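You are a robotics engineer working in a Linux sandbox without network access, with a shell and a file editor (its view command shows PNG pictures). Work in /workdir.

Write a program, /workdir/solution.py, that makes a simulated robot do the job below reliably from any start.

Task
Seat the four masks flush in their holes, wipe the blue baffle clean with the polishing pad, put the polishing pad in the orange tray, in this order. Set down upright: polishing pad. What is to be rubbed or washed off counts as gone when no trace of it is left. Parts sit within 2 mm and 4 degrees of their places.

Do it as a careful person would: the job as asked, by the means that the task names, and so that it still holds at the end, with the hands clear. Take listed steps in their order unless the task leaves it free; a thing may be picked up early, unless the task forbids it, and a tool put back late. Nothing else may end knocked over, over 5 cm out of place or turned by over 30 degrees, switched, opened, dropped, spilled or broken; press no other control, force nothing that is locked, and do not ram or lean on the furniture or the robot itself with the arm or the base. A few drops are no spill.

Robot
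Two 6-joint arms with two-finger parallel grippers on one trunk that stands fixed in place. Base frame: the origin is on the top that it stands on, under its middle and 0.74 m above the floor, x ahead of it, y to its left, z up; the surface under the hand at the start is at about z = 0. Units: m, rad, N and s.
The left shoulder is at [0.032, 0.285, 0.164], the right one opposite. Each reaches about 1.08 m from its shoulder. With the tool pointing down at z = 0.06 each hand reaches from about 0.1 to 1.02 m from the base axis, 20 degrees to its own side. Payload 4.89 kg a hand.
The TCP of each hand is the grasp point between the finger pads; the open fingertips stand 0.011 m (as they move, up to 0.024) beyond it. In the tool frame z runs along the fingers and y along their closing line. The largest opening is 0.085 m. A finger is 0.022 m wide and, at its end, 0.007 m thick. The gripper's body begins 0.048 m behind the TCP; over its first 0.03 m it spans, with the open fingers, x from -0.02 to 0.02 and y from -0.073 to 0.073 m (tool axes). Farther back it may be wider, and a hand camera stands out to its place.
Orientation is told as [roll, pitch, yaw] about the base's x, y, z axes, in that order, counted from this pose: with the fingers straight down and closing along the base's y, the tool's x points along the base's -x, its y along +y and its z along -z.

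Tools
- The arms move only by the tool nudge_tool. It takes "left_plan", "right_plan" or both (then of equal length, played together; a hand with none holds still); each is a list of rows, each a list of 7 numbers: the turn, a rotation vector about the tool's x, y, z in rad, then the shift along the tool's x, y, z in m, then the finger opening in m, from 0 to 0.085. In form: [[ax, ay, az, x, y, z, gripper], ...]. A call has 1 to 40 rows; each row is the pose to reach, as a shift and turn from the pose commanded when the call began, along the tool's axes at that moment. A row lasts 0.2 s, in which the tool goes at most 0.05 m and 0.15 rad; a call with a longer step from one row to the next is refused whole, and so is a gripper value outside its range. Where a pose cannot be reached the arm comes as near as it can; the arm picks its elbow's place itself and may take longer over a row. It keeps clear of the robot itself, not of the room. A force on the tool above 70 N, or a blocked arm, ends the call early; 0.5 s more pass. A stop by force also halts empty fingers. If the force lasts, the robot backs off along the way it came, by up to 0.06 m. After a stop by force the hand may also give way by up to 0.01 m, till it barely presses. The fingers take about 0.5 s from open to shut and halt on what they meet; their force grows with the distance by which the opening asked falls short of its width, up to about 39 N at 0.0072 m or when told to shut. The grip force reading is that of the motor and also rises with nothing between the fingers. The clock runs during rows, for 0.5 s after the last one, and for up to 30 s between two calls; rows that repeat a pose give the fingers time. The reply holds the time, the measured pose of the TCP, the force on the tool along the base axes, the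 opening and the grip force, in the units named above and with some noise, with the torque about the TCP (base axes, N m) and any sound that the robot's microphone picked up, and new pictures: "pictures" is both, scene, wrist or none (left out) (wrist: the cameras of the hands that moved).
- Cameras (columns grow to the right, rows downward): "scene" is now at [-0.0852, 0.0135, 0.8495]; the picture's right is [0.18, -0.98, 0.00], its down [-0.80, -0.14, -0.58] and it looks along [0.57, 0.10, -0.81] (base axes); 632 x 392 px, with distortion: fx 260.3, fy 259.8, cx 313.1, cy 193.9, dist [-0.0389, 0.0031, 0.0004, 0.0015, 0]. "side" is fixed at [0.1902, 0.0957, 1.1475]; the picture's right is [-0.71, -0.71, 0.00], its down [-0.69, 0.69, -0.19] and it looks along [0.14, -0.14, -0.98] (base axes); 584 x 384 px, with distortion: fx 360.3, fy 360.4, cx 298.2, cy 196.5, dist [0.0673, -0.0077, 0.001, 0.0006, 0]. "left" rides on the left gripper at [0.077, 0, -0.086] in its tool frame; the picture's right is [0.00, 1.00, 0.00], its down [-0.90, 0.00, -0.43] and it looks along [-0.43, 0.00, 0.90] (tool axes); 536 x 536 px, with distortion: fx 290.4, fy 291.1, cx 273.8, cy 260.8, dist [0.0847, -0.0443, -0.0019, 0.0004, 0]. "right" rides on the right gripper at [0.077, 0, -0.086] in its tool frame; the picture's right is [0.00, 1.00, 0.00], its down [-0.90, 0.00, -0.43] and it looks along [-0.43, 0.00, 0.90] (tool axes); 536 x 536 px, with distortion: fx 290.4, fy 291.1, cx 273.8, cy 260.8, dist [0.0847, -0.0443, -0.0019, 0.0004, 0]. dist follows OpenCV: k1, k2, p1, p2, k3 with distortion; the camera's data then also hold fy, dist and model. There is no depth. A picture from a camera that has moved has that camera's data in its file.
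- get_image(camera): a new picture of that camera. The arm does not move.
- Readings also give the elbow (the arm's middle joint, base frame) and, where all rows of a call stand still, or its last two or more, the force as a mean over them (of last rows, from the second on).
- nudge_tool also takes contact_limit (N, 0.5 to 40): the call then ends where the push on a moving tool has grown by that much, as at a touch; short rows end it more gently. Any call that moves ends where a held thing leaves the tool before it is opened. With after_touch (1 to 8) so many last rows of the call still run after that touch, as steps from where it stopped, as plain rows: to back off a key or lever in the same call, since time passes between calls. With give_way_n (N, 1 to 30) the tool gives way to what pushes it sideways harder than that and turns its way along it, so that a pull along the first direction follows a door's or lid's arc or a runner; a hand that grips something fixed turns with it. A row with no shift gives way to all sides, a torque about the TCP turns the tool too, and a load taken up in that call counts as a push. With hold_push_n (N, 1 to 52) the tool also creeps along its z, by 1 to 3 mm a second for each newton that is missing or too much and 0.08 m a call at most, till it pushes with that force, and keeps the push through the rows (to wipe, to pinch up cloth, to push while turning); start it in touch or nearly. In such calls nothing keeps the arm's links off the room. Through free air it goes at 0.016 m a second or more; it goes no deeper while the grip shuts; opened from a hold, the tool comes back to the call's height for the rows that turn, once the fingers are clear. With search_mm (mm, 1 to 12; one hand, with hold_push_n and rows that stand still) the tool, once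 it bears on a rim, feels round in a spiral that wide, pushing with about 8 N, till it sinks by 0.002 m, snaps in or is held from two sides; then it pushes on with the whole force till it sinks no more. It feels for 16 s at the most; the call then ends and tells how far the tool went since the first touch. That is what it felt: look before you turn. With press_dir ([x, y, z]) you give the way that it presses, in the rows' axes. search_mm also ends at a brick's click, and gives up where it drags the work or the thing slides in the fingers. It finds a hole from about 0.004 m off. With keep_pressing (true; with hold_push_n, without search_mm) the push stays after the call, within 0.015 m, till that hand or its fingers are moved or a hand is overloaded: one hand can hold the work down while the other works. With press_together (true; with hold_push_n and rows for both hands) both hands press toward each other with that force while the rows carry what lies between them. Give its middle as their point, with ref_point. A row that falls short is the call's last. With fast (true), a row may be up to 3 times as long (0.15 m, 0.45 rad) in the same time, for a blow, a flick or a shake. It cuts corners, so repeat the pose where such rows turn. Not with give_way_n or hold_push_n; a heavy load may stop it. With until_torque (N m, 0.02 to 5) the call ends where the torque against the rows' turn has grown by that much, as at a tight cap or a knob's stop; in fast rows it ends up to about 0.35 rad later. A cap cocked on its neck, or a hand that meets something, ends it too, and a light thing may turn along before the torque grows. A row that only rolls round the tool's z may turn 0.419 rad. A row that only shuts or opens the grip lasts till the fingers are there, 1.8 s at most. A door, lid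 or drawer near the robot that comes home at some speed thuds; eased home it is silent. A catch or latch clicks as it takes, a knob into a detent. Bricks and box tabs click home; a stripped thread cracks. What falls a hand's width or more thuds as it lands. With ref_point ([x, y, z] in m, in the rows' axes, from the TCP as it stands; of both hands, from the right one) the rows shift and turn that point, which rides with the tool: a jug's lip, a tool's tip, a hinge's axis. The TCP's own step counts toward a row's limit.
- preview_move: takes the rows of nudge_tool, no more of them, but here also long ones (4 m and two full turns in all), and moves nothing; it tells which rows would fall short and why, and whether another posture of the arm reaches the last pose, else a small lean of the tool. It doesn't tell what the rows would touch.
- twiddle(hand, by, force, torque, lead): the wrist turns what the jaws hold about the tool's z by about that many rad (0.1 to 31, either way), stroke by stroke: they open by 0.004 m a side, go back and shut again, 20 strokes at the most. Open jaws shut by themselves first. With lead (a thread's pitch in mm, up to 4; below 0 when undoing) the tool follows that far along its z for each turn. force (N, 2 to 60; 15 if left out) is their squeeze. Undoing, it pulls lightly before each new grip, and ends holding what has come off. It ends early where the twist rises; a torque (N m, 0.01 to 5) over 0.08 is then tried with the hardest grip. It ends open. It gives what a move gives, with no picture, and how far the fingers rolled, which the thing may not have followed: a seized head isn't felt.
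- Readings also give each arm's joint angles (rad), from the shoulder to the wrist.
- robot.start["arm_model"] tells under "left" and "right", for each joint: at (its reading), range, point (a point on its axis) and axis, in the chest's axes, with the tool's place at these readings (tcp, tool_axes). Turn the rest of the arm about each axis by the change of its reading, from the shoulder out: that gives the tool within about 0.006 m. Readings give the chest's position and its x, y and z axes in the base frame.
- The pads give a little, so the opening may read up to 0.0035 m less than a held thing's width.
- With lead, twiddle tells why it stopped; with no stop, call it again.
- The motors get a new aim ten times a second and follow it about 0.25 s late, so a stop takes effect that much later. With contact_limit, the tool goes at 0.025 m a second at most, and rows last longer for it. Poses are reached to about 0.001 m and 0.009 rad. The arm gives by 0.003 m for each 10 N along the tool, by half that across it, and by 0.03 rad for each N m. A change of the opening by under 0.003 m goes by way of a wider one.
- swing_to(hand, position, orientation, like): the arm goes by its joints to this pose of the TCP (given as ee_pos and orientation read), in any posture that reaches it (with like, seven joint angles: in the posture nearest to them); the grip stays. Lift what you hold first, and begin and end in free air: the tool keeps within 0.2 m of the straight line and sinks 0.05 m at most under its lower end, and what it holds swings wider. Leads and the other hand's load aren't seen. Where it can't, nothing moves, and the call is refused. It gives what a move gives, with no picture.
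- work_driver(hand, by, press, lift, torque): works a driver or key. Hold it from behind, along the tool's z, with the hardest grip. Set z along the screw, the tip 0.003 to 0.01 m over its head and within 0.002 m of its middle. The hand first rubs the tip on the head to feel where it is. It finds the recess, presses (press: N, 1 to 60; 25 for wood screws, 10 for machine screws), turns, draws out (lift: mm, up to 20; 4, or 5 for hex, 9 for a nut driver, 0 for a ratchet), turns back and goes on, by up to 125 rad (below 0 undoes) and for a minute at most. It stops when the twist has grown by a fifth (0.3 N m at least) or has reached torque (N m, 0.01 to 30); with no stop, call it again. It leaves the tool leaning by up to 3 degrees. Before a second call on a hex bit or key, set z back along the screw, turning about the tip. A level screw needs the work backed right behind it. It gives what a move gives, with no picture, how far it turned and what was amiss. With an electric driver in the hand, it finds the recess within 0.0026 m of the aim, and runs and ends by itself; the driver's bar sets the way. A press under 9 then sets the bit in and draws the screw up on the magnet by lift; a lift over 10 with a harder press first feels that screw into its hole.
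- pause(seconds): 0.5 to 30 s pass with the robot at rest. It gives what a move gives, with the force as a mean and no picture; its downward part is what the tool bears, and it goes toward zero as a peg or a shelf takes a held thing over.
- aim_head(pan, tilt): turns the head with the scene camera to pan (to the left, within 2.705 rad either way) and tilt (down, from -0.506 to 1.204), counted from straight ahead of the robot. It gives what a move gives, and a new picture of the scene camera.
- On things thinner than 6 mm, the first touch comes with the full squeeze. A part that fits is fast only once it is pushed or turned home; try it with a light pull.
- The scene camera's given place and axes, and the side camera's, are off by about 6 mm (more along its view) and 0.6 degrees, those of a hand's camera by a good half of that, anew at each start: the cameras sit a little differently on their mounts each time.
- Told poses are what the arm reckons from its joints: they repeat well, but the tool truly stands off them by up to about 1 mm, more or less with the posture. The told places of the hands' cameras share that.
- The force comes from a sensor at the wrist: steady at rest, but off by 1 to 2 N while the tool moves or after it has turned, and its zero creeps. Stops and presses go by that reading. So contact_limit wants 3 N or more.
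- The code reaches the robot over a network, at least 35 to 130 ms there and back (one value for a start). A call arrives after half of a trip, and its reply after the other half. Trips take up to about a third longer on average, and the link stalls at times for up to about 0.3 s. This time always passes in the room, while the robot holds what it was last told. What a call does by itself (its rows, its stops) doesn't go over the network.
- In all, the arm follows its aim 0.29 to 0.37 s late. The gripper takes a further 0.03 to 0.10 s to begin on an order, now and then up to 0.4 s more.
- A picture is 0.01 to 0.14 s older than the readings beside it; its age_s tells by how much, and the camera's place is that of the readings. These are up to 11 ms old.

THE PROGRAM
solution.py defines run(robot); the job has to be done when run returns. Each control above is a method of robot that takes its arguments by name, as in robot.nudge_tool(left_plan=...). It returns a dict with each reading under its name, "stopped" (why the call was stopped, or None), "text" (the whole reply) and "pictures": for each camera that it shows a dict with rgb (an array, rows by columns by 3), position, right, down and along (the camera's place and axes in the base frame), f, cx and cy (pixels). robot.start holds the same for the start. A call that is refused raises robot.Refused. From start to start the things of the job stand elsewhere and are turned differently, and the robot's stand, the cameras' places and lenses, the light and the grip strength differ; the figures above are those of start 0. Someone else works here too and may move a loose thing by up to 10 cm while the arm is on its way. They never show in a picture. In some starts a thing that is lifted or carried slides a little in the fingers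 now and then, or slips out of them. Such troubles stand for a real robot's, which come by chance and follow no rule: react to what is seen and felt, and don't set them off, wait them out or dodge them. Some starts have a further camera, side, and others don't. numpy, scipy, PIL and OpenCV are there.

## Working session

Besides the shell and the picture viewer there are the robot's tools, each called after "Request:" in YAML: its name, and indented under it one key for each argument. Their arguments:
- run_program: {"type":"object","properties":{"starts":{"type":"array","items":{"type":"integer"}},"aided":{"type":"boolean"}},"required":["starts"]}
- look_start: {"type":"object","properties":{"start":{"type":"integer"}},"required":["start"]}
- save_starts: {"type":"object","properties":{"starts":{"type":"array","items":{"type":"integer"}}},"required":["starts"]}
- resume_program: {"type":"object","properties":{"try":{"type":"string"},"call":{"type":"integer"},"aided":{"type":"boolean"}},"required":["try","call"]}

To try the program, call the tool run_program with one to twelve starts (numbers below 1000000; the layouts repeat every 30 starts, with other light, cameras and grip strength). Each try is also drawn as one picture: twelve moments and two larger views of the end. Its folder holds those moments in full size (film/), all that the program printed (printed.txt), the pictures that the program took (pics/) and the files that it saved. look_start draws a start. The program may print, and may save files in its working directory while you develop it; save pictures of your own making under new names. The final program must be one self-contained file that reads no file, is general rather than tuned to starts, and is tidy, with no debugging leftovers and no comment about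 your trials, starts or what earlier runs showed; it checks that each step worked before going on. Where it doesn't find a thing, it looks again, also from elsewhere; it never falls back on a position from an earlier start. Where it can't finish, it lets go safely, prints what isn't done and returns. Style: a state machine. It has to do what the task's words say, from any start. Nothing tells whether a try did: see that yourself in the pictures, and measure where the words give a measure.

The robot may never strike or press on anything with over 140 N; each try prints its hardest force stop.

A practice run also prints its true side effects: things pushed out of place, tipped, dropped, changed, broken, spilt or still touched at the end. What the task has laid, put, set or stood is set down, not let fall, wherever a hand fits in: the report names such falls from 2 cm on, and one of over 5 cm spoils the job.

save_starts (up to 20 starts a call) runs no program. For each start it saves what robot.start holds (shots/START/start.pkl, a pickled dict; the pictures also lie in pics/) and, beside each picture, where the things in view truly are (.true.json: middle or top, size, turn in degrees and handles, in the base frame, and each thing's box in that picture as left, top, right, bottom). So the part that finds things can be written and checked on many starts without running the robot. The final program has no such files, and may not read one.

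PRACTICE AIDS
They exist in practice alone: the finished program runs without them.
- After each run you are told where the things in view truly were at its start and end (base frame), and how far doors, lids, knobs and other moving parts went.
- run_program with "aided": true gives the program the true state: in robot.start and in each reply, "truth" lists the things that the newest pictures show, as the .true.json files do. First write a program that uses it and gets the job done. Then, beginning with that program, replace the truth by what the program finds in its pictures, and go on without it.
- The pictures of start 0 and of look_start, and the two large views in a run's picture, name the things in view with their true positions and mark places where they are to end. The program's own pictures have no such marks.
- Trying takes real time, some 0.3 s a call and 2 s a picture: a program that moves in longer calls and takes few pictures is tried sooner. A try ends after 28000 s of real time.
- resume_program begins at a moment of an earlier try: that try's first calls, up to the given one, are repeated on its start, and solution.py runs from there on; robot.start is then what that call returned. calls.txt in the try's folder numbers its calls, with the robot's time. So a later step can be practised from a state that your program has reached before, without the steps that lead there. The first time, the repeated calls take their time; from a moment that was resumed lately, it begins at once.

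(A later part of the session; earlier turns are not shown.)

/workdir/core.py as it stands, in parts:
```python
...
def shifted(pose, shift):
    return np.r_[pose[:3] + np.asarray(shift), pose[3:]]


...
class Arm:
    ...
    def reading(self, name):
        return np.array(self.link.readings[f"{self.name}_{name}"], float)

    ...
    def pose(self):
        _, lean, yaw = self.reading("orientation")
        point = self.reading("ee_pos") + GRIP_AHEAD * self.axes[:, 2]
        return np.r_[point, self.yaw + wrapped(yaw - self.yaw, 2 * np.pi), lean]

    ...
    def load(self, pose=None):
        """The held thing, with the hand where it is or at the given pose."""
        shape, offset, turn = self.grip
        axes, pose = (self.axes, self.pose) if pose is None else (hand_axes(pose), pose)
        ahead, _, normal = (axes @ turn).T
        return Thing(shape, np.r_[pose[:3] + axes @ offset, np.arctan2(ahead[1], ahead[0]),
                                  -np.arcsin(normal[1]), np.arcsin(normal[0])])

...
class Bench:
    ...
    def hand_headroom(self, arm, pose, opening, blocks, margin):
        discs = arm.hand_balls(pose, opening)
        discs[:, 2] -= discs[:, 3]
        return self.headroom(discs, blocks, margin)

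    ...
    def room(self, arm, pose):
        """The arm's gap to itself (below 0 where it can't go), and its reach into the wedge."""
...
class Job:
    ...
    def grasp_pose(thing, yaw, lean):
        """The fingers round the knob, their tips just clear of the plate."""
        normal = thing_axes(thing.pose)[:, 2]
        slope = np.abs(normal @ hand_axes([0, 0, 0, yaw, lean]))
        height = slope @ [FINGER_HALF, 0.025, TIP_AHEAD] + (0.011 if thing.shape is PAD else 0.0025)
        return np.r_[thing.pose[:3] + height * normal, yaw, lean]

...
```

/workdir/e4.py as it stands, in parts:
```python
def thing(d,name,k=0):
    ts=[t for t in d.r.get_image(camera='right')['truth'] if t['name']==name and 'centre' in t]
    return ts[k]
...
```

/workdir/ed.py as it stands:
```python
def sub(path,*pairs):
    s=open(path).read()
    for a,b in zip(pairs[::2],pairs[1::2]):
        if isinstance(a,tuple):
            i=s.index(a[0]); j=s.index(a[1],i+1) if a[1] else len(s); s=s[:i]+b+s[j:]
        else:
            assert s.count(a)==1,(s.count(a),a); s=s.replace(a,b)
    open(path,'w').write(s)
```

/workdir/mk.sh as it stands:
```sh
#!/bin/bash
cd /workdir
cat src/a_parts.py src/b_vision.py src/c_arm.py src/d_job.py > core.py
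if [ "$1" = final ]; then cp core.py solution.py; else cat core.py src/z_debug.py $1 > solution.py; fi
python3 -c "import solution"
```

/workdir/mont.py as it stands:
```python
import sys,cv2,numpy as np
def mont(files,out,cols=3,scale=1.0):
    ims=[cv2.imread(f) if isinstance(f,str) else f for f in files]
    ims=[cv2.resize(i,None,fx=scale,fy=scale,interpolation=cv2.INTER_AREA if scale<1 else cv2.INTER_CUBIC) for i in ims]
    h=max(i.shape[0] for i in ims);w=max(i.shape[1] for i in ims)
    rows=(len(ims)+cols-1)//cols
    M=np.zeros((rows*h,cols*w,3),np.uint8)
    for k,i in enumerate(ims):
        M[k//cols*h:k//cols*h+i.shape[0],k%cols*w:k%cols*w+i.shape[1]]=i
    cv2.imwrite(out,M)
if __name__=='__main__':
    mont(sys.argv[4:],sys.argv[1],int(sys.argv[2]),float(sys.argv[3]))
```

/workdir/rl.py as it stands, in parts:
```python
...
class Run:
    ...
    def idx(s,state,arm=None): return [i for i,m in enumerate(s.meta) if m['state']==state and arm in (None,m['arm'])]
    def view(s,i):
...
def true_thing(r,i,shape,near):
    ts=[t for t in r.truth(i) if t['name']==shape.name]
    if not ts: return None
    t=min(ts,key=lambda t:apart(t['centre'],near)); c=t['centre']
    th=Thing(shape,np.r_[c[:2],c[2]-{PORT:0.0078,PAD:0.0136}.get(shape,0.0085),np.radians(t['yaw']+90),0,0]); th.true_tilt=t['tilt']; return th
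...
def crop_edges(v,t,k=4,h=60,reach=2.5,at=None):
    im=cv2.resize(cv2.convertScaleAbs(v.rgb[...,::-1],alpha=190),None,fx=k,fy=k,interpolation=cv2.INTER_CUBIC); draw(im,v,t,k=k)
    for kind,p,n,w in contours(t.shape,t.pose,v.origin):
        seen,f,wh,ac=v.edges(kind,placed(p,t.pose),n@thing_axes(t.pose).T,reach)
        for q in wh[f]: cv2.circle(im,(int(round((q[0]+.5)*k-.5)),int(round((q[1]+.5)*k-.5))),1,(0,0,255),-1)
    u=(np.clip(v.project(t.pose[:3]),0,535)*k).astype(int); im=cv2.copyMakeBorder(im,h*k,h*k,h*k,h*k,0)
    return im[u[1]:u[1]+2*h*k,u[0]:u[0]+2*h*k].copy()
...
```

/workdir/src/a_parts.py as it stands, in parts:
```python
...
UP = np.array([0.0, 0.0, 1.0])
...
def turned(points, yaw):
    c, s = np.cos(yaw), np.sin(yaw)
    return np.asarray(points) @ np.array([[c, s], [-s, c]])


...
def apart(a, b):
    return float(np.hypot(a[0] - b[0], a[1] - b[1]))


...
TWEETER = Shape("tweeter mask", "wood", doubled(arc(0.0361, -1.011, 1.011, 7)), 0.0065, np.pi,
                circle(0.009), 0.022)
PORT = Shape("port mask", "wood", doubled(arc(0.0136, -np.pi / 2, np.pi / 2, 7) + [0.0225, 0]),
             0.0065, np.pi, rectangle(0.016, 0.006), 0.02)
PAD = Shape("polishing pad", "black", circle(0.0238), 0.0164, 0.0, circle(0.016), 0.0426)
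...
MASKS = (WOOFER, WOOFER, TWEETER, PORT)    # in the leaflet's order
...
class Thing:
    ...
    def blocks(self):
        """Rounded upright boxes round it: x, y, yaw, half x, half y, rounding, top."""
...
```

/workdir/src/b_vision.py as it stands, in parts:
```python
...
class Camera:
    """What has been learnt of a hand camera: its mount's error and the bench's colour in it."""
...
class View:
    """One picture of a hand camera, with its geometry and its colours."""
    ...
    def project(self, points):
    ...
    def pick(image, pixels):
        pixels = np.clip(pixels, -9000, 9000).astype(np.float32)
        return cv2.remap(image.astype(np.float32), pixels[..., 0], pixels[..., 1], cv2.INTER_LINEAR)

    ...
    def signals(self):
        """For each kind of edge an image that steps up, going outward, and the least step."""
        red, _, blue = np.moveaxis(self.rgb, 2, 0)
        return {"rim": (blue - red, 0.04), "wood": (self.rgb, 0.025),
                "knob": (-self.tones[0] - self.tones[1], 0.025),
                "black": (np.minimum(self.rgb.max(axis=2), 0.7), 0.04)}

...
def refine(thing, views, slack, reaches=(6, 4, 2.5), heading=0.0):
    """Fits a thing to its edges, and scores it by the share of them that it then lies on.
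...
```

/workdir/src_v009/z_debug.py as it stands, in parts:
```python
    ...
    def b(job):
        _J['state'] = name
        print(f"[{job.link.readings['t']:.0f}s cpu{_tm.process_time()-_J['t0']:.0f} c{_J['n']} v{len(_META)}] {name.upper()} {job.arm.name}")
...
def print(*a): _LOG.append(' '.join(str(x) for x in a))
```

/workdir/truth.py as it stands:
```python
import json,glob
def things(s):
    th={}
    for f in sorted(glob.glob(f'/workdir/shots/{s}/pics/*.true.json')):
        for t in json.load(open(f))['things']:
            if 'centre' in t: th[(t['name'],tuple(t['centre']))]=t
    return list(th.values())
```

```bash
cd /workdir && sed -i 's/doubled(arc(0.0136, -np.pi \/ 2, np.pi \/ 2, 7) + \[0.0225, 0\])/doubled(arc(0.01375, -np.pi \/ 2, np.pi \/ 2, 7) + [0.0224, 0])/' src/a_parts.py && ./mk.sh && cat > t3.py <<'E'
from rl import *
STEADY=np.array([.002,.0006,.0002,.1,.003,.003]); SLID=np.array([.005,.0006,.004,.2,.005,.12])
def held(view,guess,yaw):
    steady=refine(guess,[view],STEADY,heading=yaw)
    fits=[refine(Thing(guess.shape,shifted(guess.pose,-d*UP)),[view],SLID,(10,6,4,2.5),yaw) for d in (0,.007)]
    return steady,max(fits,key=lambda f:f.score)
for d in sorted(glob.glob('runs/009*')):
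    r=Run(d)
    for hole in (3,):
        for st in ('carry','align'):
            i=[i for i in r.idx(st) if r.meta[i]['hole']==hole][0]
            v=r.view(i); a=r.job.arm; t=true_thing(r,i,MASKS[hole],a.pose)
            t.pose[2]+=.001; yaw=a.pose[3]; out=[]
            R,G,B=np.moveaxis(v.rgb,2,0)
            for sig in ((v.rgb,.025),(np.dstack([v.rgb.mean(2)*1.7,2*(R-B)]),.025),(np.dstack([np.log(v.rgb.mean(2)+.2)*1.7,2*np.log((R+.2)/(B+.2))]),.03)):
                v.signals['wood']=sig
                s,f=held(v,t,yaw); e=f.pose-t.pose
                out.append(f"{s.score:.2f}/{f.score:.2f} e{np.hypot(*e[:2])*1e3:4.1f} {e[2]*1e3:5.1f} {np.degrees(f.tilt):4.1f}")
            print(d[14:].ljust(3),t.shape.name[:4],st,f"w{a.reading('width')*1e3:.0f} t{t.true_tilt:2d}",' | '.join(out))
E
time python3 t3.py | sort -b -k4,4 -k3,3
```

```text
10  port align w12 t 2 0.57/0.93 e 0.9   2.3  1.1 | 0.55/0.93 e 0.9   2.4  1.1 | 0.46/0.91 e 0.8   3.4  1.8
11  port align w12 t 1 0.83/0.94 e 0.6   1.0  0.2 | 0.81/0.95 e 0.6   1.3  0.2 | 0.69/0.94 e 0.6   1.9  0.1
23  port align w12 t 1 0.63/0.93 e 0.4   1.5  0.8 | 0.61/0.93 e 0.4   1.6  0.8 | 0.50/0.90 e 0.4   2.5  0.6
26  port align w12 t 0 0.83/0.95 e 0.4   1.4  0.4 | 0.83/0.95 e 0.4   1.5  0.4 | 0.74/0.93 e 0.4   2.1  0.5
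6   port align w12 t 1 0.87/0.94 e 0.8   1.0  0.6 | 0.84/0.95 e 0.8   1.3  0.6 | 0.71/0.96 e 1.0   1.9  0.6
7   port align w12 t 2 0.70/0.93 e 0.2   1.7  1.6 | 0.69/0.94 e 0.2   1.8  1.6 | 0.60/0.91 e 0.2   2.7  1.6
8   port align w12 t 2 0.68/0.91 e 1.2   1.7  1.7 | 0.65/0.92 e 1.2   1.9  1.7 | 0.55/0.90 e 1.2   2.8  1.6
10  port carry w12 t 0 0.77/0.90 e 0.8   1.6  0.0 | 0.77/0.90 e 0.8   1.6  0.0 | 0.76/0.91 e 0.8   1.8  0.1
11  port carry w12 t 0 0.85/0.91 e 1.0   0.9  0.2 | 0.85/0.91 e 1.0   0.9  0.2 | 0.83/0.91 e 1.0   1.0  0.2
23  port carry w12 t 0 0.91/0.90 e 0.9   0.5  0.2 | 0.94/0.95 e 0.9   0.5  0.2 | 0.93/0.95 e 0.9   0.6  0.2
26  port carry w12 t 0 0.89/0.84 e 0.5   0.3  0.6 | 0.88/0.94 e 0.4   0.7  0.3 | 0.89/0.90 e 0.4   0.6  0.2
6   port carry w12 t 1 0.74/0.86 e 0.1   1.2  0.2 | 0.76/0.89 e 0.1   1.2  0.3 | 0.75/0.88 e 0.0   1.3  0.3
7   port carry w12 t 0 0.79/0.88 e 0.6   0.5  2.9 | 0.80/0.91 e 0.6   0.6  3.0 | 0.81/0.91 e 0.6   0.7  3.0
8   port carry w12 t 1 0.72/0.86 e 0.5   1.3  1.6 | 0.73/0.87 e 0.5   1.3  1.6 | 0.73/0.87 e 0.5   1.4  1.6
29  port align w32 t13 0.44/0.87 e 1.6  -1.7 12.6 | 0.44/0.86 e 1.6  -1.8 12.5 | 0.42/0.86 e 1.4  -1.1 12.6
4   port align w32 t 2 0.77/0.88 e 0.0   0.1  2.4 | 0.77/0.87 e 0.0   0.2  2.5 | 0.70/0.84 e 0.3   1.8  2.3
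5   port align w32 t 0 0.74/0.83 e 0.5   1.7  0.6 | 0.71/0.83 e 0.4   3.6 14.1 | 0.61/0.81 e 0.4   3.2  0.7
9   port align w32 t 4 0.75/0.85 e 0.5   0.3 11.0 | 0.75/0.85 e 0.5   0.3 11.0 | 0.76/0.85 e 0.5   1.4 10.0
29  port carry w32 t 0 0.67/0.81 e 0.7  -6.7  0.1 | 0.82/0.84 e 0.5  -0.6  0.7 | 0.82/0.82 e 0.4  -0.8  0.7
4   port carry w32 t 0 0.74/0.45 e 0.2  -8.5  5.2 | 0.83/0.66 e 0.3  -2.1  1.1 | 0.82/0.84 e 0.2  -1.4  1.1
5   port carry w32 t 0 0.81/0.82 e 0.4   0.9  2.3 | 0.85/0.80 e 0.4   1.1  2.4 | 0.85/0.81 e 0.3   1.0  2.7
9   port carry w32 t 0 0.95/0.93 e 1.7  -0.8  0.2 | 0.94/0.95 e 1.3   0.8  0.3 | 0.94/0.96 e 1.5   0.2  0.3
12  port align w33 t 2 0.80/0.86 e 0.5  -1.0  2.4 | 0.79/0.89 e 0.2   1.2  2.1 | 0.62/0.89 e 0.1   3.1  2.3
12  port carry w33 t 0 0.57/0.53 e 0.5 -13.8 10.8 | 0.70/0.72 e 0.2  -1.8  2.5 | 0.71/0.58 e 0.6 -14.3 11.3
real	0m12.794s
user	0m12.786s
sys	0m0.063s
```

```bash
cd /workdir && cat > moves.py <<'E'
import pickle,glob,sys,numpy as np
for d in sorted(sum((glob.glob(f'runs/{p}*') for p in sys.argv[1:]),[])):
    M=pickle.load(open(d+'/meta.pkl','rb')); s=int(d.split('start')[1])%30
    from truth import things
    T=things(s); T=list(T.values()) if isinstance(T,dict) else T
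    seen=set()
    for i,m in enumerate(M):
        for t in m['truth'] or []:
            if 'centre' not in t or t['name'] in('leaflet','pen pot') or t['foot_top_z'][0]>0.002: continue
            c=[u for u in T if u['name']==t['name'] and 'centre' in u]
            if not c: continue
            u=min(c,key=lambda u:np.hypot(*np.subtract(u['centre'],t['centre'])[:2])); dd=np.hypot(*np.subtract(u['centre'],t['centre'])[:2])
            if dd>0.006 and t['name'] not in seen: seen.add(t['name']); print(d[5:],i,m['state'],t['name'],u['centre'][:2],'->',t['centre'][:2],round(dd,3),'yaw',t['yaw']-u['yaw'])
E
python3 moves.py 008 009; grep -h '   grasp' runs/009*/log.txt | awk '{print}' | sed 's/TRUE.*yaw/yaw/; s/  */ /g' | awk 'NR%1==0' | grep -E ' -0\.[23]' | grep -vE '\[ ?-?[0-9]+\. (0|25)\.\] room \[0.(0[6-9]|1)' | head -30
```

```text
008_start1 14 approach woofer mask [0.211, 0.387] -> [0.15, 0.335] 0.08 yaw -2.0
008_start2 40 approach port mask [0.118, -0.241] -> [0.095, -0.181] 0.064 yaw -15.0
009_start10 22 locate woofer mask [0.483, 0.339] -> [0.528, 0.305] 0.056 yaw -5.0
009_start11 28 approach tweeter mask [0.277, -0.255] -> [0.196, -0.282] 0.085 yaw -1.0
009_start12 30 locate tweeter mask [0.24, -0.255] -> [0.171, -0.238] 0.071 yaw -1.0
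009_start29 22 locate woofer mask [0.406, 0.364] -> [0.46, 0.355] 0.055 yaw 2.0
009_start5 22 locate woofer mask [0.492, 0.356] -> [0.418, 0.404] 0.088 yaw 0.0
009_start6 36 locate port mask [0.212, -0.392] -> [0.247, -0.335] 0.067 yaw 1.0
009_start9 16 recover woofer mask [0.25, 0.389] -> [0.251, 0.272] 0.117 yaw 4.0
 grasp [ 0.2236 -0.3882 0.0279] [-12. 38.] room [0.059 0. ] yaw -12.0 tilt 0
 grasp [ 0.1952 -0.2825 0.025 ] [30. 25.] room [0.058 0. ] yaw 30.0 tilt 0
 grasp [ 0.2216 -0.3657 0.0267] [-2. 32.] room [0.05 0. ] yaw -2.0 tilt 0
 grasp [ 0.1898 -0.3796 0.0256] [68. 32.] room [0.041 0. ] yaw -15.0 tilt 0
 grasp [ 0.1851 -0.3709 0.0274] [-5. 44.] room [0.04 0. ] yaw -5.0 tilt 0
 grasp [ 0.1819 -0.3622 0.0269] [-7. 44.] room [0.035 0. ] yaw -7.0 tilt 0
 grasp [ 0.1781 -0.3677 0.0273] [40. 44.] room [0.06 0. ] yaw -50.0 tilt 0
 grasp [ 0.1943 -0.3745 0.027 ] [61. 32.] room [0.055 0. ] yaw -29.0 tilt 0
 grasp [ 0.2116 -0.3915 0.0266] [-10. 38.] room [0.049 0. ] yaw -10.0 tilt 0
 grasp [ 0.246 -0.3351 0.0262] [-9. 25.] room [0.055 0. ] yaw -9.0 tilt 0
 grasp [ 0.2455 -0.3676 0.0265] [-16. 32.] room [0.062 0. ] yaw -16.0 tilt 0
```

```bash
cd /workdir && cat > t2.py <<'E'
from rl import *
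ims=[]
import json
from truth import things
best=[]
for s in range(40):
    st=pickle.load(open(f'shots/{s}/start.pkl','rb')); T=things(s); T=list(T.values()) if isinstance(T,dict) else T
    L=[t for t in T if t['name']=='leaflet']
    if not L: continue
    c=np.array(L[0]['centre']); yaw=np.radians(L[0]['yaw']+90); a=np.radians(28)
    u=np.r_[turned([0,-1],yaw),0]; w=-np.r_[turned([np.sin(a),0],yaw),np.cos(a)]
    for cam,p in st['pictures'].items():
        v=View(p,Camera(),[]); U,W=np.meshgrid(np.arange(-.22,.22,.00056),np.arange(-.16,.16,.00056)); P=c+U[...,None]*u+W[...,None]*w
        px=v.project(P); ok=v.pick(v.free,px)>.5
        if cam in('left','right'): ok&=px[...,1]<300
        area=cv2.contourArea(px[[0,0,-1,-1],[0,-1,-1,0]].astype(np.float32))
        if ok.mean()>.95: best.append((area,s,cam,v.pick(p['rgb'],px)))
best.sort(key=lambda b:-b[0]); print([b[:3] for b in best[:6]])
mont([cv2.convertScaleAbs(b[3][...,::-1],alpha=1.5) for b in best[:4]],'v/a.png',2,1)
E
python3 t2.py
```

```text
[(25783.49862226894, 37, 'side'), (25440.421391282616, 35, 'side'), (25424.29471359792, 22, 'side'), (25003.575321774442, 1, 'scene'), (23957.07026725552, 7, 'scene'), (23421.228488434936, 18, 'scene')]
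```

View /workdir/v/a.png

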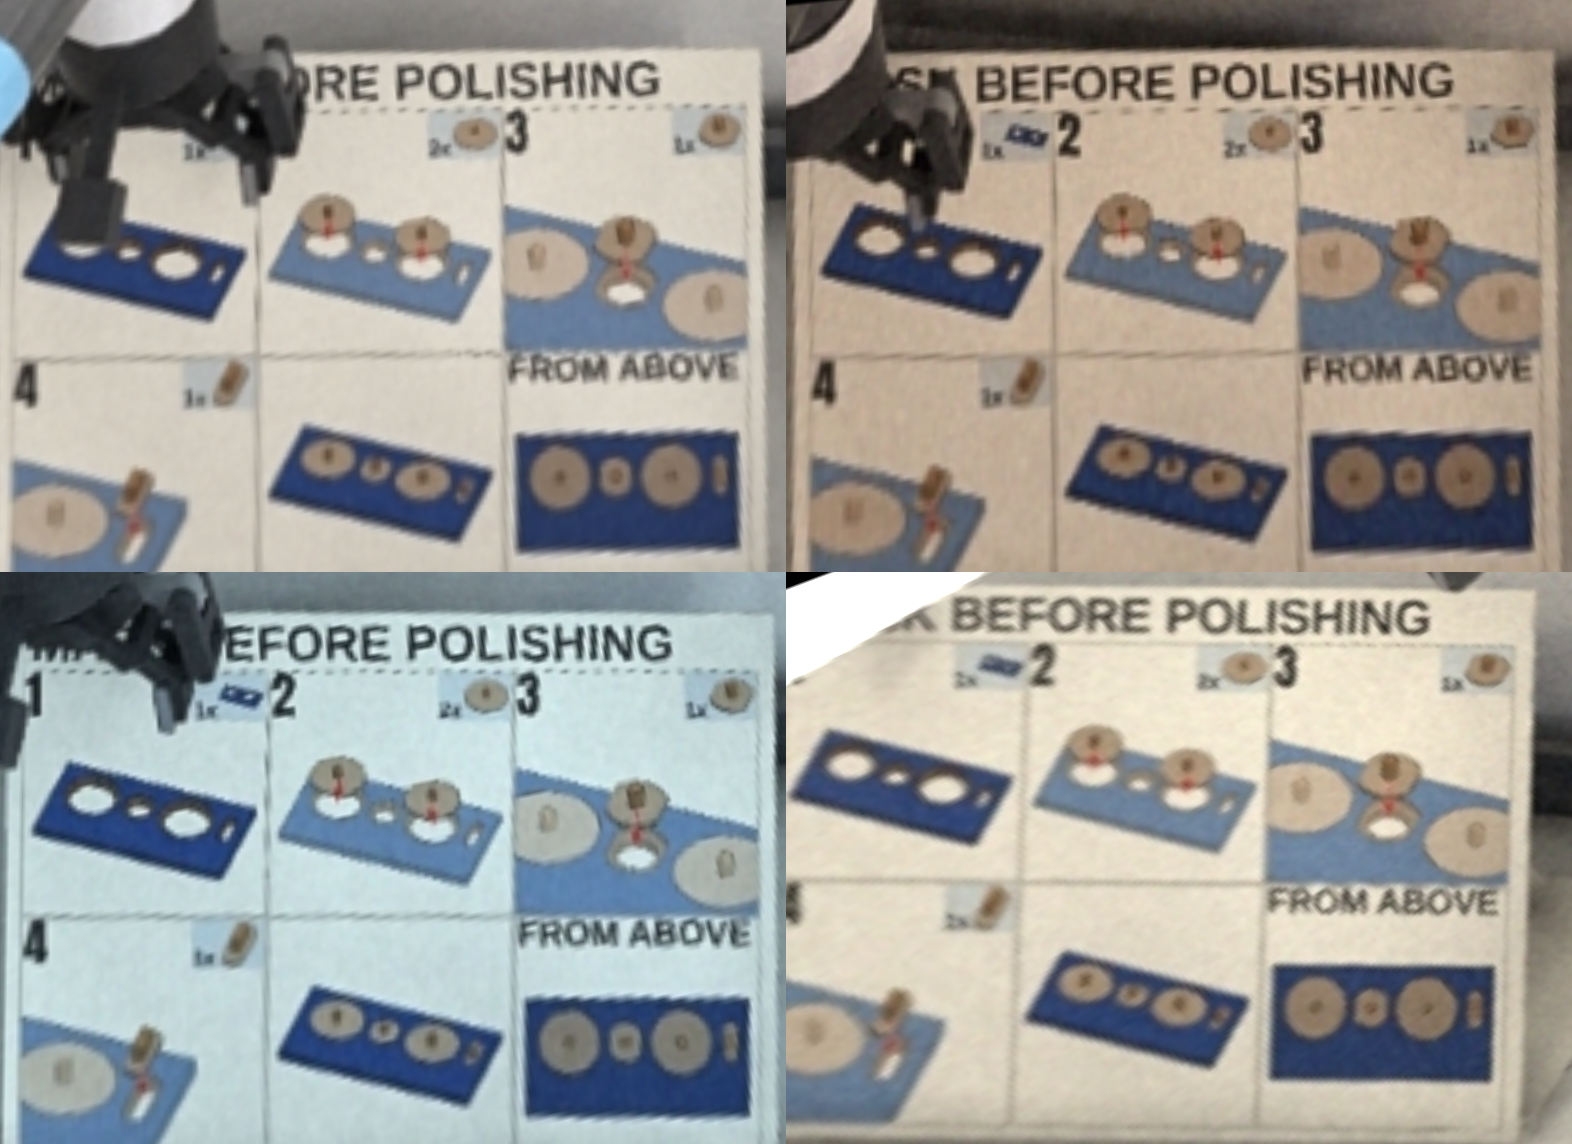

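```bash
cd /workdir && cat > t4.py <<'E'
from rl import *
r=Run('009_start12'); r.view(37); job=r.job; arm=job.arm; job.bench.loose=[]
print(arm.base)
def best(arm,thing):
    g=-1
    yaws=[thing.pose[3]+k*np.pi/2+s for k in range(-4,4) for s in (0,-.26,.26)] if thing.shape.has_bar else np.radians(np.arange(-195,196,15))
    for yaw in yaws:
        for lean in np.radians([-35,-20,15,32,44,50,58]):
            if abs(yaw)>3.8: continue
            p=job.grasp_pose(thing,yaw,lean); q=job.bench.room(arm,p)[0]
            if q>g and job.bench.hand_headroom(arm,p,.04,job.bench.blocks(),.004)>0.002: g=q
    return g
print('     '+' '.join(f'{x:11.2f}' for x in np.arange(.04,.23,.03)))
for y in np.arange(-.2,-.55,-.03):
    print(f'{y:.2f}',' '.join('     --    ' if apart((x,y),arm.base)<.1 else '/'.join(f'{max(best(arm,Thing(sh,np.array([x,y,.0065,a,0,0])))*1000,-99):3.0f}' for sh,a in((PORT,0),(PORT,-.8),(TWEETER,0))) for x in np.arange(.04,.23,.03)))
E
time python3 t4.py; python3 mont.py v/a.png 3 0.85 shots/{0,1,3,5}/../../shots/0/start.pkl 2>/dev/null; ls shots/1 shots/1/pics
```

```text
[ 0.0601 -0.4202  0.164 ]
            0.04        0.07        0.10        0.13        0.16        0.19        0.22
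-0.20  97/107/106  95/104/104  95/107/106 109/105/109 108/103/108 -99/-99/-99 -99/-99/-99
-0.23  95/100/100  92/101/101  91/ 99/ 99  91/102/102 105/100/105 104/ 99/104 113/ 99/113
-0.26  93/ 87/ 93  90/ 94/ 94  89/ 92/ 91  86/ 94/ 94 101/ 97/101 105/ 96/105 110/ 96/110
-0.29  85/ 71/ 85  82/ 70/ 82  83/ 86/ 87  81/ 90/ 90  91/ 93/ 93 100/ 93/100 106/ 95/106
-0.32  61/ 64/ 64  63/ 53/ 63  68/ 61/ 68  71/ 81/ 81  77/ 89/ 89  93/ 89/ 93 102/ 90/102
-0.35      --          --          --          --      68/ 81/ 80  89/ 85/ 89  99/ 87/ 99
-0.38      --          --          --          --      62/ 68/ 68  85/ 80/ 85  95/ 84/ 95
-0.41      --          --          --          --      60/ 62/ 62  85/ 67/ 85  91/ 81/ 91
-0.44      --          --          --          --      62/ 49/ 62  81/ 63/ 81  86/ 78/ 86
-0.47      --          --          --          --      64/ 38/ 64  75/ 62/ 75  88/ 76/ 88
-0.50      --          --          --      51/ 10/ 44  64/ 32/ 64  83/ 48/ 83  81/ 72/ 81
-0.53 -29/-66/-29   5/-67/  5  28/-99/ 28  56/ 16/ 56  79/ 30/ 79  78/ 46/ 78  79/ 69/ 79
shots/1:
pics
start.pkl

shots/1/pics:
000_left.json
000_left.png
000_left.true.json
000_right.json
000_right.png
000_right.true.json
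000_scene.json
000_scene.png
000_scene.true.json
000_side.json
000_side.png
000_side.true.json
real	0m3.818s
user	0m3.789s
sys	0m0.043s
```

```bash
cd /workdir && python3 - <<'E'
from ed import sub
sub('src/b_vision.py','''        return {"rim": (blue - red, 0.04), "wood": (self.rgb, 0.025),
''','''        return {"rim": (blue - red, 0.04),
                "wood": (np.dstack([1.7 * self.rgb.mean(axis=2), 2 * (red - blue)]), 0.025),
''')
E
./mk.sh; cat > t3.py <<'E'
from rl import *
STEADY=np.array([.002,.0006,.0002,.1,.003,.003]); SLID=np.array([.005,.0006,.004,.2,.005,.12])
def held(view,guess,yaw):
    steady=refine(guess,[view],STEADY,heading=yaw)
    fits=[refine(Thing(guess.shape,shifted(guess.pose,-d*UP)),[view],SLID,(10,6,4,2.5),yaw) for d in (0,.006,.012)]
    return steady,max(fits,key=lambda f:f.score)
ims=[]
for d in sorted(glob.glob('runs/009*'))[:8]:
    r=Run(d)
    for st in ('check_wipe','stow'):
            i=r.idx(st)[0]
            v=r.view(i); a=r.job.arm; t=true_thing(r,i,PAD,a.pose); yaw=a.pose[3]; out=[]
            for dz,dp in ((0,0),(.005,0),(0,.12),(.01,-.1)):
                g=Thing(t.shape,t.pose+np.r_[turned([-.024*dp,0],yaw),dz,0,turned([0,dp],yaw)]); s,f=held(v,g,yaw); e=f.pose-t.pose
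                out.append(f"{s.score:.2f}/{f.score:.2f} e{np.hypot(*e[:2])*1e3:4.1f} {e[2]*1e3:5.1f} {np.degrees(f.tilt):4.1f}")
                if not dz and not dp: ims.append(crop_edges(v,s,k=2,h=100))
            print(d[14:].ljust(3),t.true_tilt,st[:4],' | '.join(out))
mont(ims[:4],'v/a.png',4,1)
E
python3 t3.py
```

```text
10  1 chec 0.76/0.81 e 0.9   0.2  1.2 | 0.41/0.88 e 1.2   2.7  3.3 | 0.68/0.82 e 0.9  -1.3  4.4 | 0.04/0.91 e 2.0   6.7  9.1
10  0 stow 0.79/0.84 e 1.3   0.6  0.2 | 0.40/0.85 e 1.7   3.4  4.5 | 0.60/0.82 e 1.3  -0.8  3.5 | 0.13/0.88 e 1.7   3.6  5.0
11  0 chec 0.85/0.88 e 0.7   0.8  1.6 | 0.41/0.90 e 1.1   3.5  5.6 | 0.36/0.83 e 0.6  -1.0  1.6 | 0.00/0.88 e 2.1   7.3 10.3
11  0 stow 0.84/0.84 e 1.1   0.6  0.7 | 0.42/0.87 e 1.6   3.2  4.7 | 0.64/0.79 e 1.0  -1.0  2.3 | 0.11/0.87 e 1.7   3.8  5.6
12  0 chec 0.88/0.89 e 1.1  -2.8  1.8 | 0.33/0.90 e 0.3   2.0  6.0 | 0.42/0.88 e 1.0  -2.2  0.9 | 0.28/0.90 e 0.2   2.6  6.9
12  0 stow 0.88/0.88 e 0.8  -0.8  0.2 | 0.35/0.90 e 1.0   1.1  1.7 | 0.46/0.86 e 0.7  -1.7  1.7 | 0.11/0.89 e 0.8   2.2  4.8
23  0 chec 0.83/0.85 e 0.2  -0.9  2.0 | 0.39/0.87 e 0.7   2.6  4.5 | 0.66/0.85 e 0.2  -0.7  1.7 | 0.34/0.89 e 0.8   3.2  5.4
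23  0 stow 0.83/0.87 e 0.8   0.7  1.4 | 0.41/0.84 e 0.7  -1.0  2.1 | 0.62/0.83 e 0.7  -0.7  1.7 | 0.13/0.88 e 1.2   3.2  5.5
26  0 chec 0.86/0.86 e 0.3   0.7  1.2 | 0.41/0.87 e 0.3   0.4  0.6 | 0.64/0.83 e 0.2  -1.9  4.4 | 0.38/0.88 e 1.8   6.8 10.0
26  0 stow 0.81/0.88 e 0.5   0.4  1.7 | 0.40/0.88 e 0.4   0.0  1.0 | 0.35/0.85 e 0.3  -1.1  1.3 | 0.05/0.87 e 1.1   3.3  6.3
29  1 chec 0.83/0.83 e 0.7   0.7  0.7 | 0.43/0.89 e 0.4   2.7  4.0 | 0.64/0.81 e 0.8  -0.8  2.3 | 0.37/0.89 e 0.4   3.2  4.8
29  0 stow 0.83/0.87 e 0.8   0.9  0.5 | 0.42/0.87 e 0.8   0.6  0.2 | 0.67/0.83 e 0.7  -0.7  2.9 | 0.19/0.87 e 0.8   1.3  1.3
4   0 chec 0.83/0.80 e 1.2  -1.2  1.9 | 0.34/0.87 e 1.6   3.2  6.2 | 0.37/0.80 e 1.3  -1.0  1.6 | 0.00/0.84 e 2.5   6.9 11.1
4   0 stow 0.85/0.87 e 0.9   0.2  2.0 | 0.34/0.88 e 0.9  -0.0  1.4 | 0.35/0.85 e 1.0  -1.3  1.2 | 0.14/0.88 e 0.4   3.2  6.8
5   0 chec 0.83/0.87 e 1.3   0.7  2.1 | 0.31/0.85 e 1.3   0.3  1.3 | 0.47/0.81 e 1.3  -1.1  1.8 | 0.13/0.84 e 1.2   1.1  2.8
5   0 stow 0.80/0.80 e 1.2   1.1  2.3 | 0.32/0.79 e 1.2  -0.9  1.8 | 0.47/0.79 e 1.3  -0.5  1.2 | 0.09/0.84 e 1.3   4.2  7.2
```

View /workdir/v/a.png

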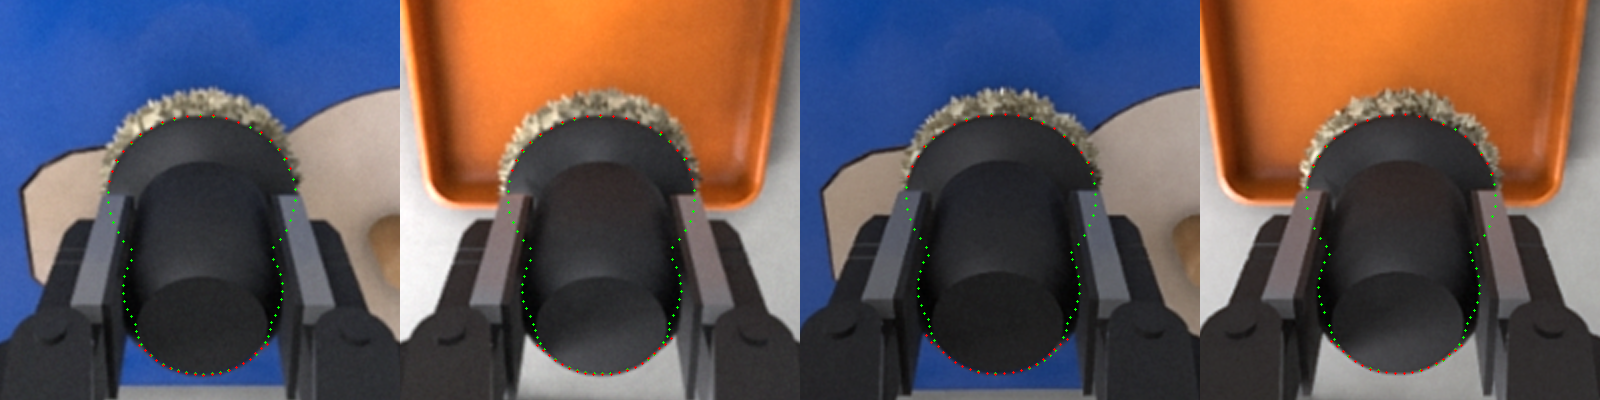

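```bash
cd /workdir && wc -l src/*.py && cat mk.sh && cat src/a_parts.py
```

```text
  163 src/a_parts.py
  312 src/b_vision.py
  297 src/c_arm.py
  637 src/d_job.py
   74 src/z_debug.py
 1483 total
#!/bin/bash
cd /workdir
cat src/a_parts.py src/b_vision.py src/c_arm.py src/d_job.py > core.py
if [ "$1" = final ]; then cp core.py solution.py; else cat core.py src/z_debug.py $1 > solution.py; fi
python3 -c "import solution"
"""Seat four masks in the baffle, wipe the baffle with the pad, put the pad in the tray.

Everything is found with the hand cameras, whose mounts are first calibrated on the
rims of the baffle's holes. The job is run by the state machine in class Job.

A hand pose is [x, y, z, yaw, lean]: the grip point near the fingertips, the turn about
the vertical, and the lean about the fingers' closing line. A thing's pose is
[x, y, z, yaw, tilt about x, tilt about y], taken at the middle of its plate's top face.
"""
import itertools
from collections import Counter
from dataclasses import dataclass
from enum import Enum, auto
from functools import cached_property

import cv2
import numpy as np
from scipy import ndimage
from scipy.optimize import least_squares
from scipy.spatial.distance import cdist
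from scipy.spatial.transform import Rotation

UP = np.array([0.0, 0.0, 1.0])

# The robot (m, rad).
UPPER_ARM, FOREARM, WRIST_SIDE, WRIST_LINK, WRIST_TO_TCP = 0.425, 0.392, 0.134, 0.1, 0.242
WIDE_OPEN = 0.085
GRIP_AHEAD = 0.012                         # from the TCP to the grip point
TIP_AHEAD = 0.012                          # from the grip point to the nearly shut tips
FINGER_HALF = 0.011
CAMERA_AT = np.array([0.077, 0.0, -0.086])
GAZE = 0.15                                # lean at which the free part of the view is plumb
OWN_BODY_GAP = 0.036                       # the arm refuses to come nearer to itself

# The bench that the arms have to stay within (m).
BENCH_AHEAD, BENCH_ASIDE = 0.70, 0.62
TALL = 0.28                                # what may stand behind the baffle
SAFE_HEIGHT = 0.33

# Forces (N).
TOUCH, SEAT_PUSH, WIPE_PUSH = 5.0, 12.0, 8.0
GIVE = 0.0003                              # m that the arm gives for each N


class Trouble(Exception):
    """A step did not go as it should."""


# ---------------------------------------------------------------- shapes

def arc(radius, start, end, corners):
    angles = np.linspace(start, end, corners)
    return radius * np.c_[np.cos(angles), np.sin(angles)]


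def doubled(half):
    return np.vstack([half, -half])


def circle(radius):
    return arc(radius, 0, 2 * np.pi, 49)[:-1]


def rectangle(half_x, half_y):
    return doubled(np.array([[half_x, -half_y], [half_x, half_y]]))


def turned(points, yaw):
    c, s = np.cos(yaw), np.sin(yaw)
    return np.asarray(points) @ np.array([[c, s], [-s, c]])


def wrapped(angle, period):
    return (angle + period / 2) % period - period / 2 if period else 0.0


def apart(a, b):
    return float(np.hypot(a[0] - b[0], a[1] - b[1]))


def at_height(points, z):
    return np.c_[points, np.full(len(points), z)]


def sampled(outline, count):
    """Evenly spaced points on a polygon, and its outward normals there."""
    sides = np.roll(outline, -1, axis=0) - outline
    lengths = np.linalg.norm(sides, axis=1)
    ends = np.cumsum(lengths)
    along = (np.arange(count) + 0.5) * ends[-1] / count
    side = np.searchsorted(ends, along)
    way = sides[side] / lengths[side, None]
    points = outline[side] + way * (along - ends[side] + lengths[side])[:, None]
    return at_height(points, 0.0), at_height(np.c_[way[:, 1], -way[:, 0]], 0.0)


def thing_axes(pose):
    tilt = cv2.Rodrigues(np.array([pose[4], pose[5], 0.0]))[0]
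    return tilt @ cv2.Rodrigues(pose[3] * UP)[0]


def placed(points, pose):
    return points @ thing_axes(pose).T + pose[:3]


@dataclass(eq=False)
class Shape:
    """A flat plate with a knob on it; period is the turn after which it looks the same."""
    name: str
    colour: str
    outline: np.ndarray
    thickness: float
    period: float
    knob: np.ndarray = None
    knob_height: float = 0.0

    @property
    def radius(self):
        return np.linalg.norm(self.outline, axis=1).max()

    @property
    def has_bar(self):
        return len(self.knob) == 4


WOOFER = Shape("woofer mask", "wood", circle(0.058), 0.0065, 0.0, circle(0.009), 0.022)
TWEETER = Shape("tweeter mask", "wood", doubled(arc(0.0361, -1.011, 1.011, 7)), 0.0065, np.pi,
                circle(0.009), 0.022)
PORT = Shape("port mask", "wood", doubled(arc(0.01375, -np.pi / 2, np.pi / 2, 7) + [0.0224, 0]),
             0.0065, np.pi, rectangle(0.016, 0.006), 0.02)
PAD = Shape("polishing pad", "black", circle(0.0238), 0.0164, 0.0, circle(0.016), 0.0426)
PAD_RINGS = np.array([[0.0238, 0.0], [0.016, 0.034], [0.0128, 0.0426]])    # radius, height
TRAY = Shape("orange tray", "orange", rectangle(0.055, 0.055), 0.018, np.pi / 2)
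MASKS = (WOOFER, WOOFER, TWEETER, PORT)    # in the leaflet's order
BAFFLE_SIZE = np.array([0.215, 0.42])
BAFFLE_TOP = 0.023                         # nominal; measured before it is relied on
TRAY_FLOOR = 0.004


@dataclass(eq=False)
class Thing:
    shape: Shape
    pose: np.ndarray
    score: float = 1.0

    @property
    def tilt(self):
        return float(np.hypot(*self.pose[4:]))

    def blocks(self):
        """Rounded upright boxes round it: x, y, yaw, half x, half y, rounding, top."""
        x, y, z, yaw = self.pose[:4]
        parts = [(self.shape.outline, z + self.shape.radius * np.sin(self.tilt))]
        if self.shape.knob is not None:
            parts.append((self.shape.knob, z + self.shape.knob_height + 0.004))
        found = []
        for outline, top in parts:
            half = outline.max(axis=0)
            rounding = 0.0 if len(outline) == 4 else half.min()
            found.append([x, y, yaw, *(half - rounding), rounding, top])
        return found
```

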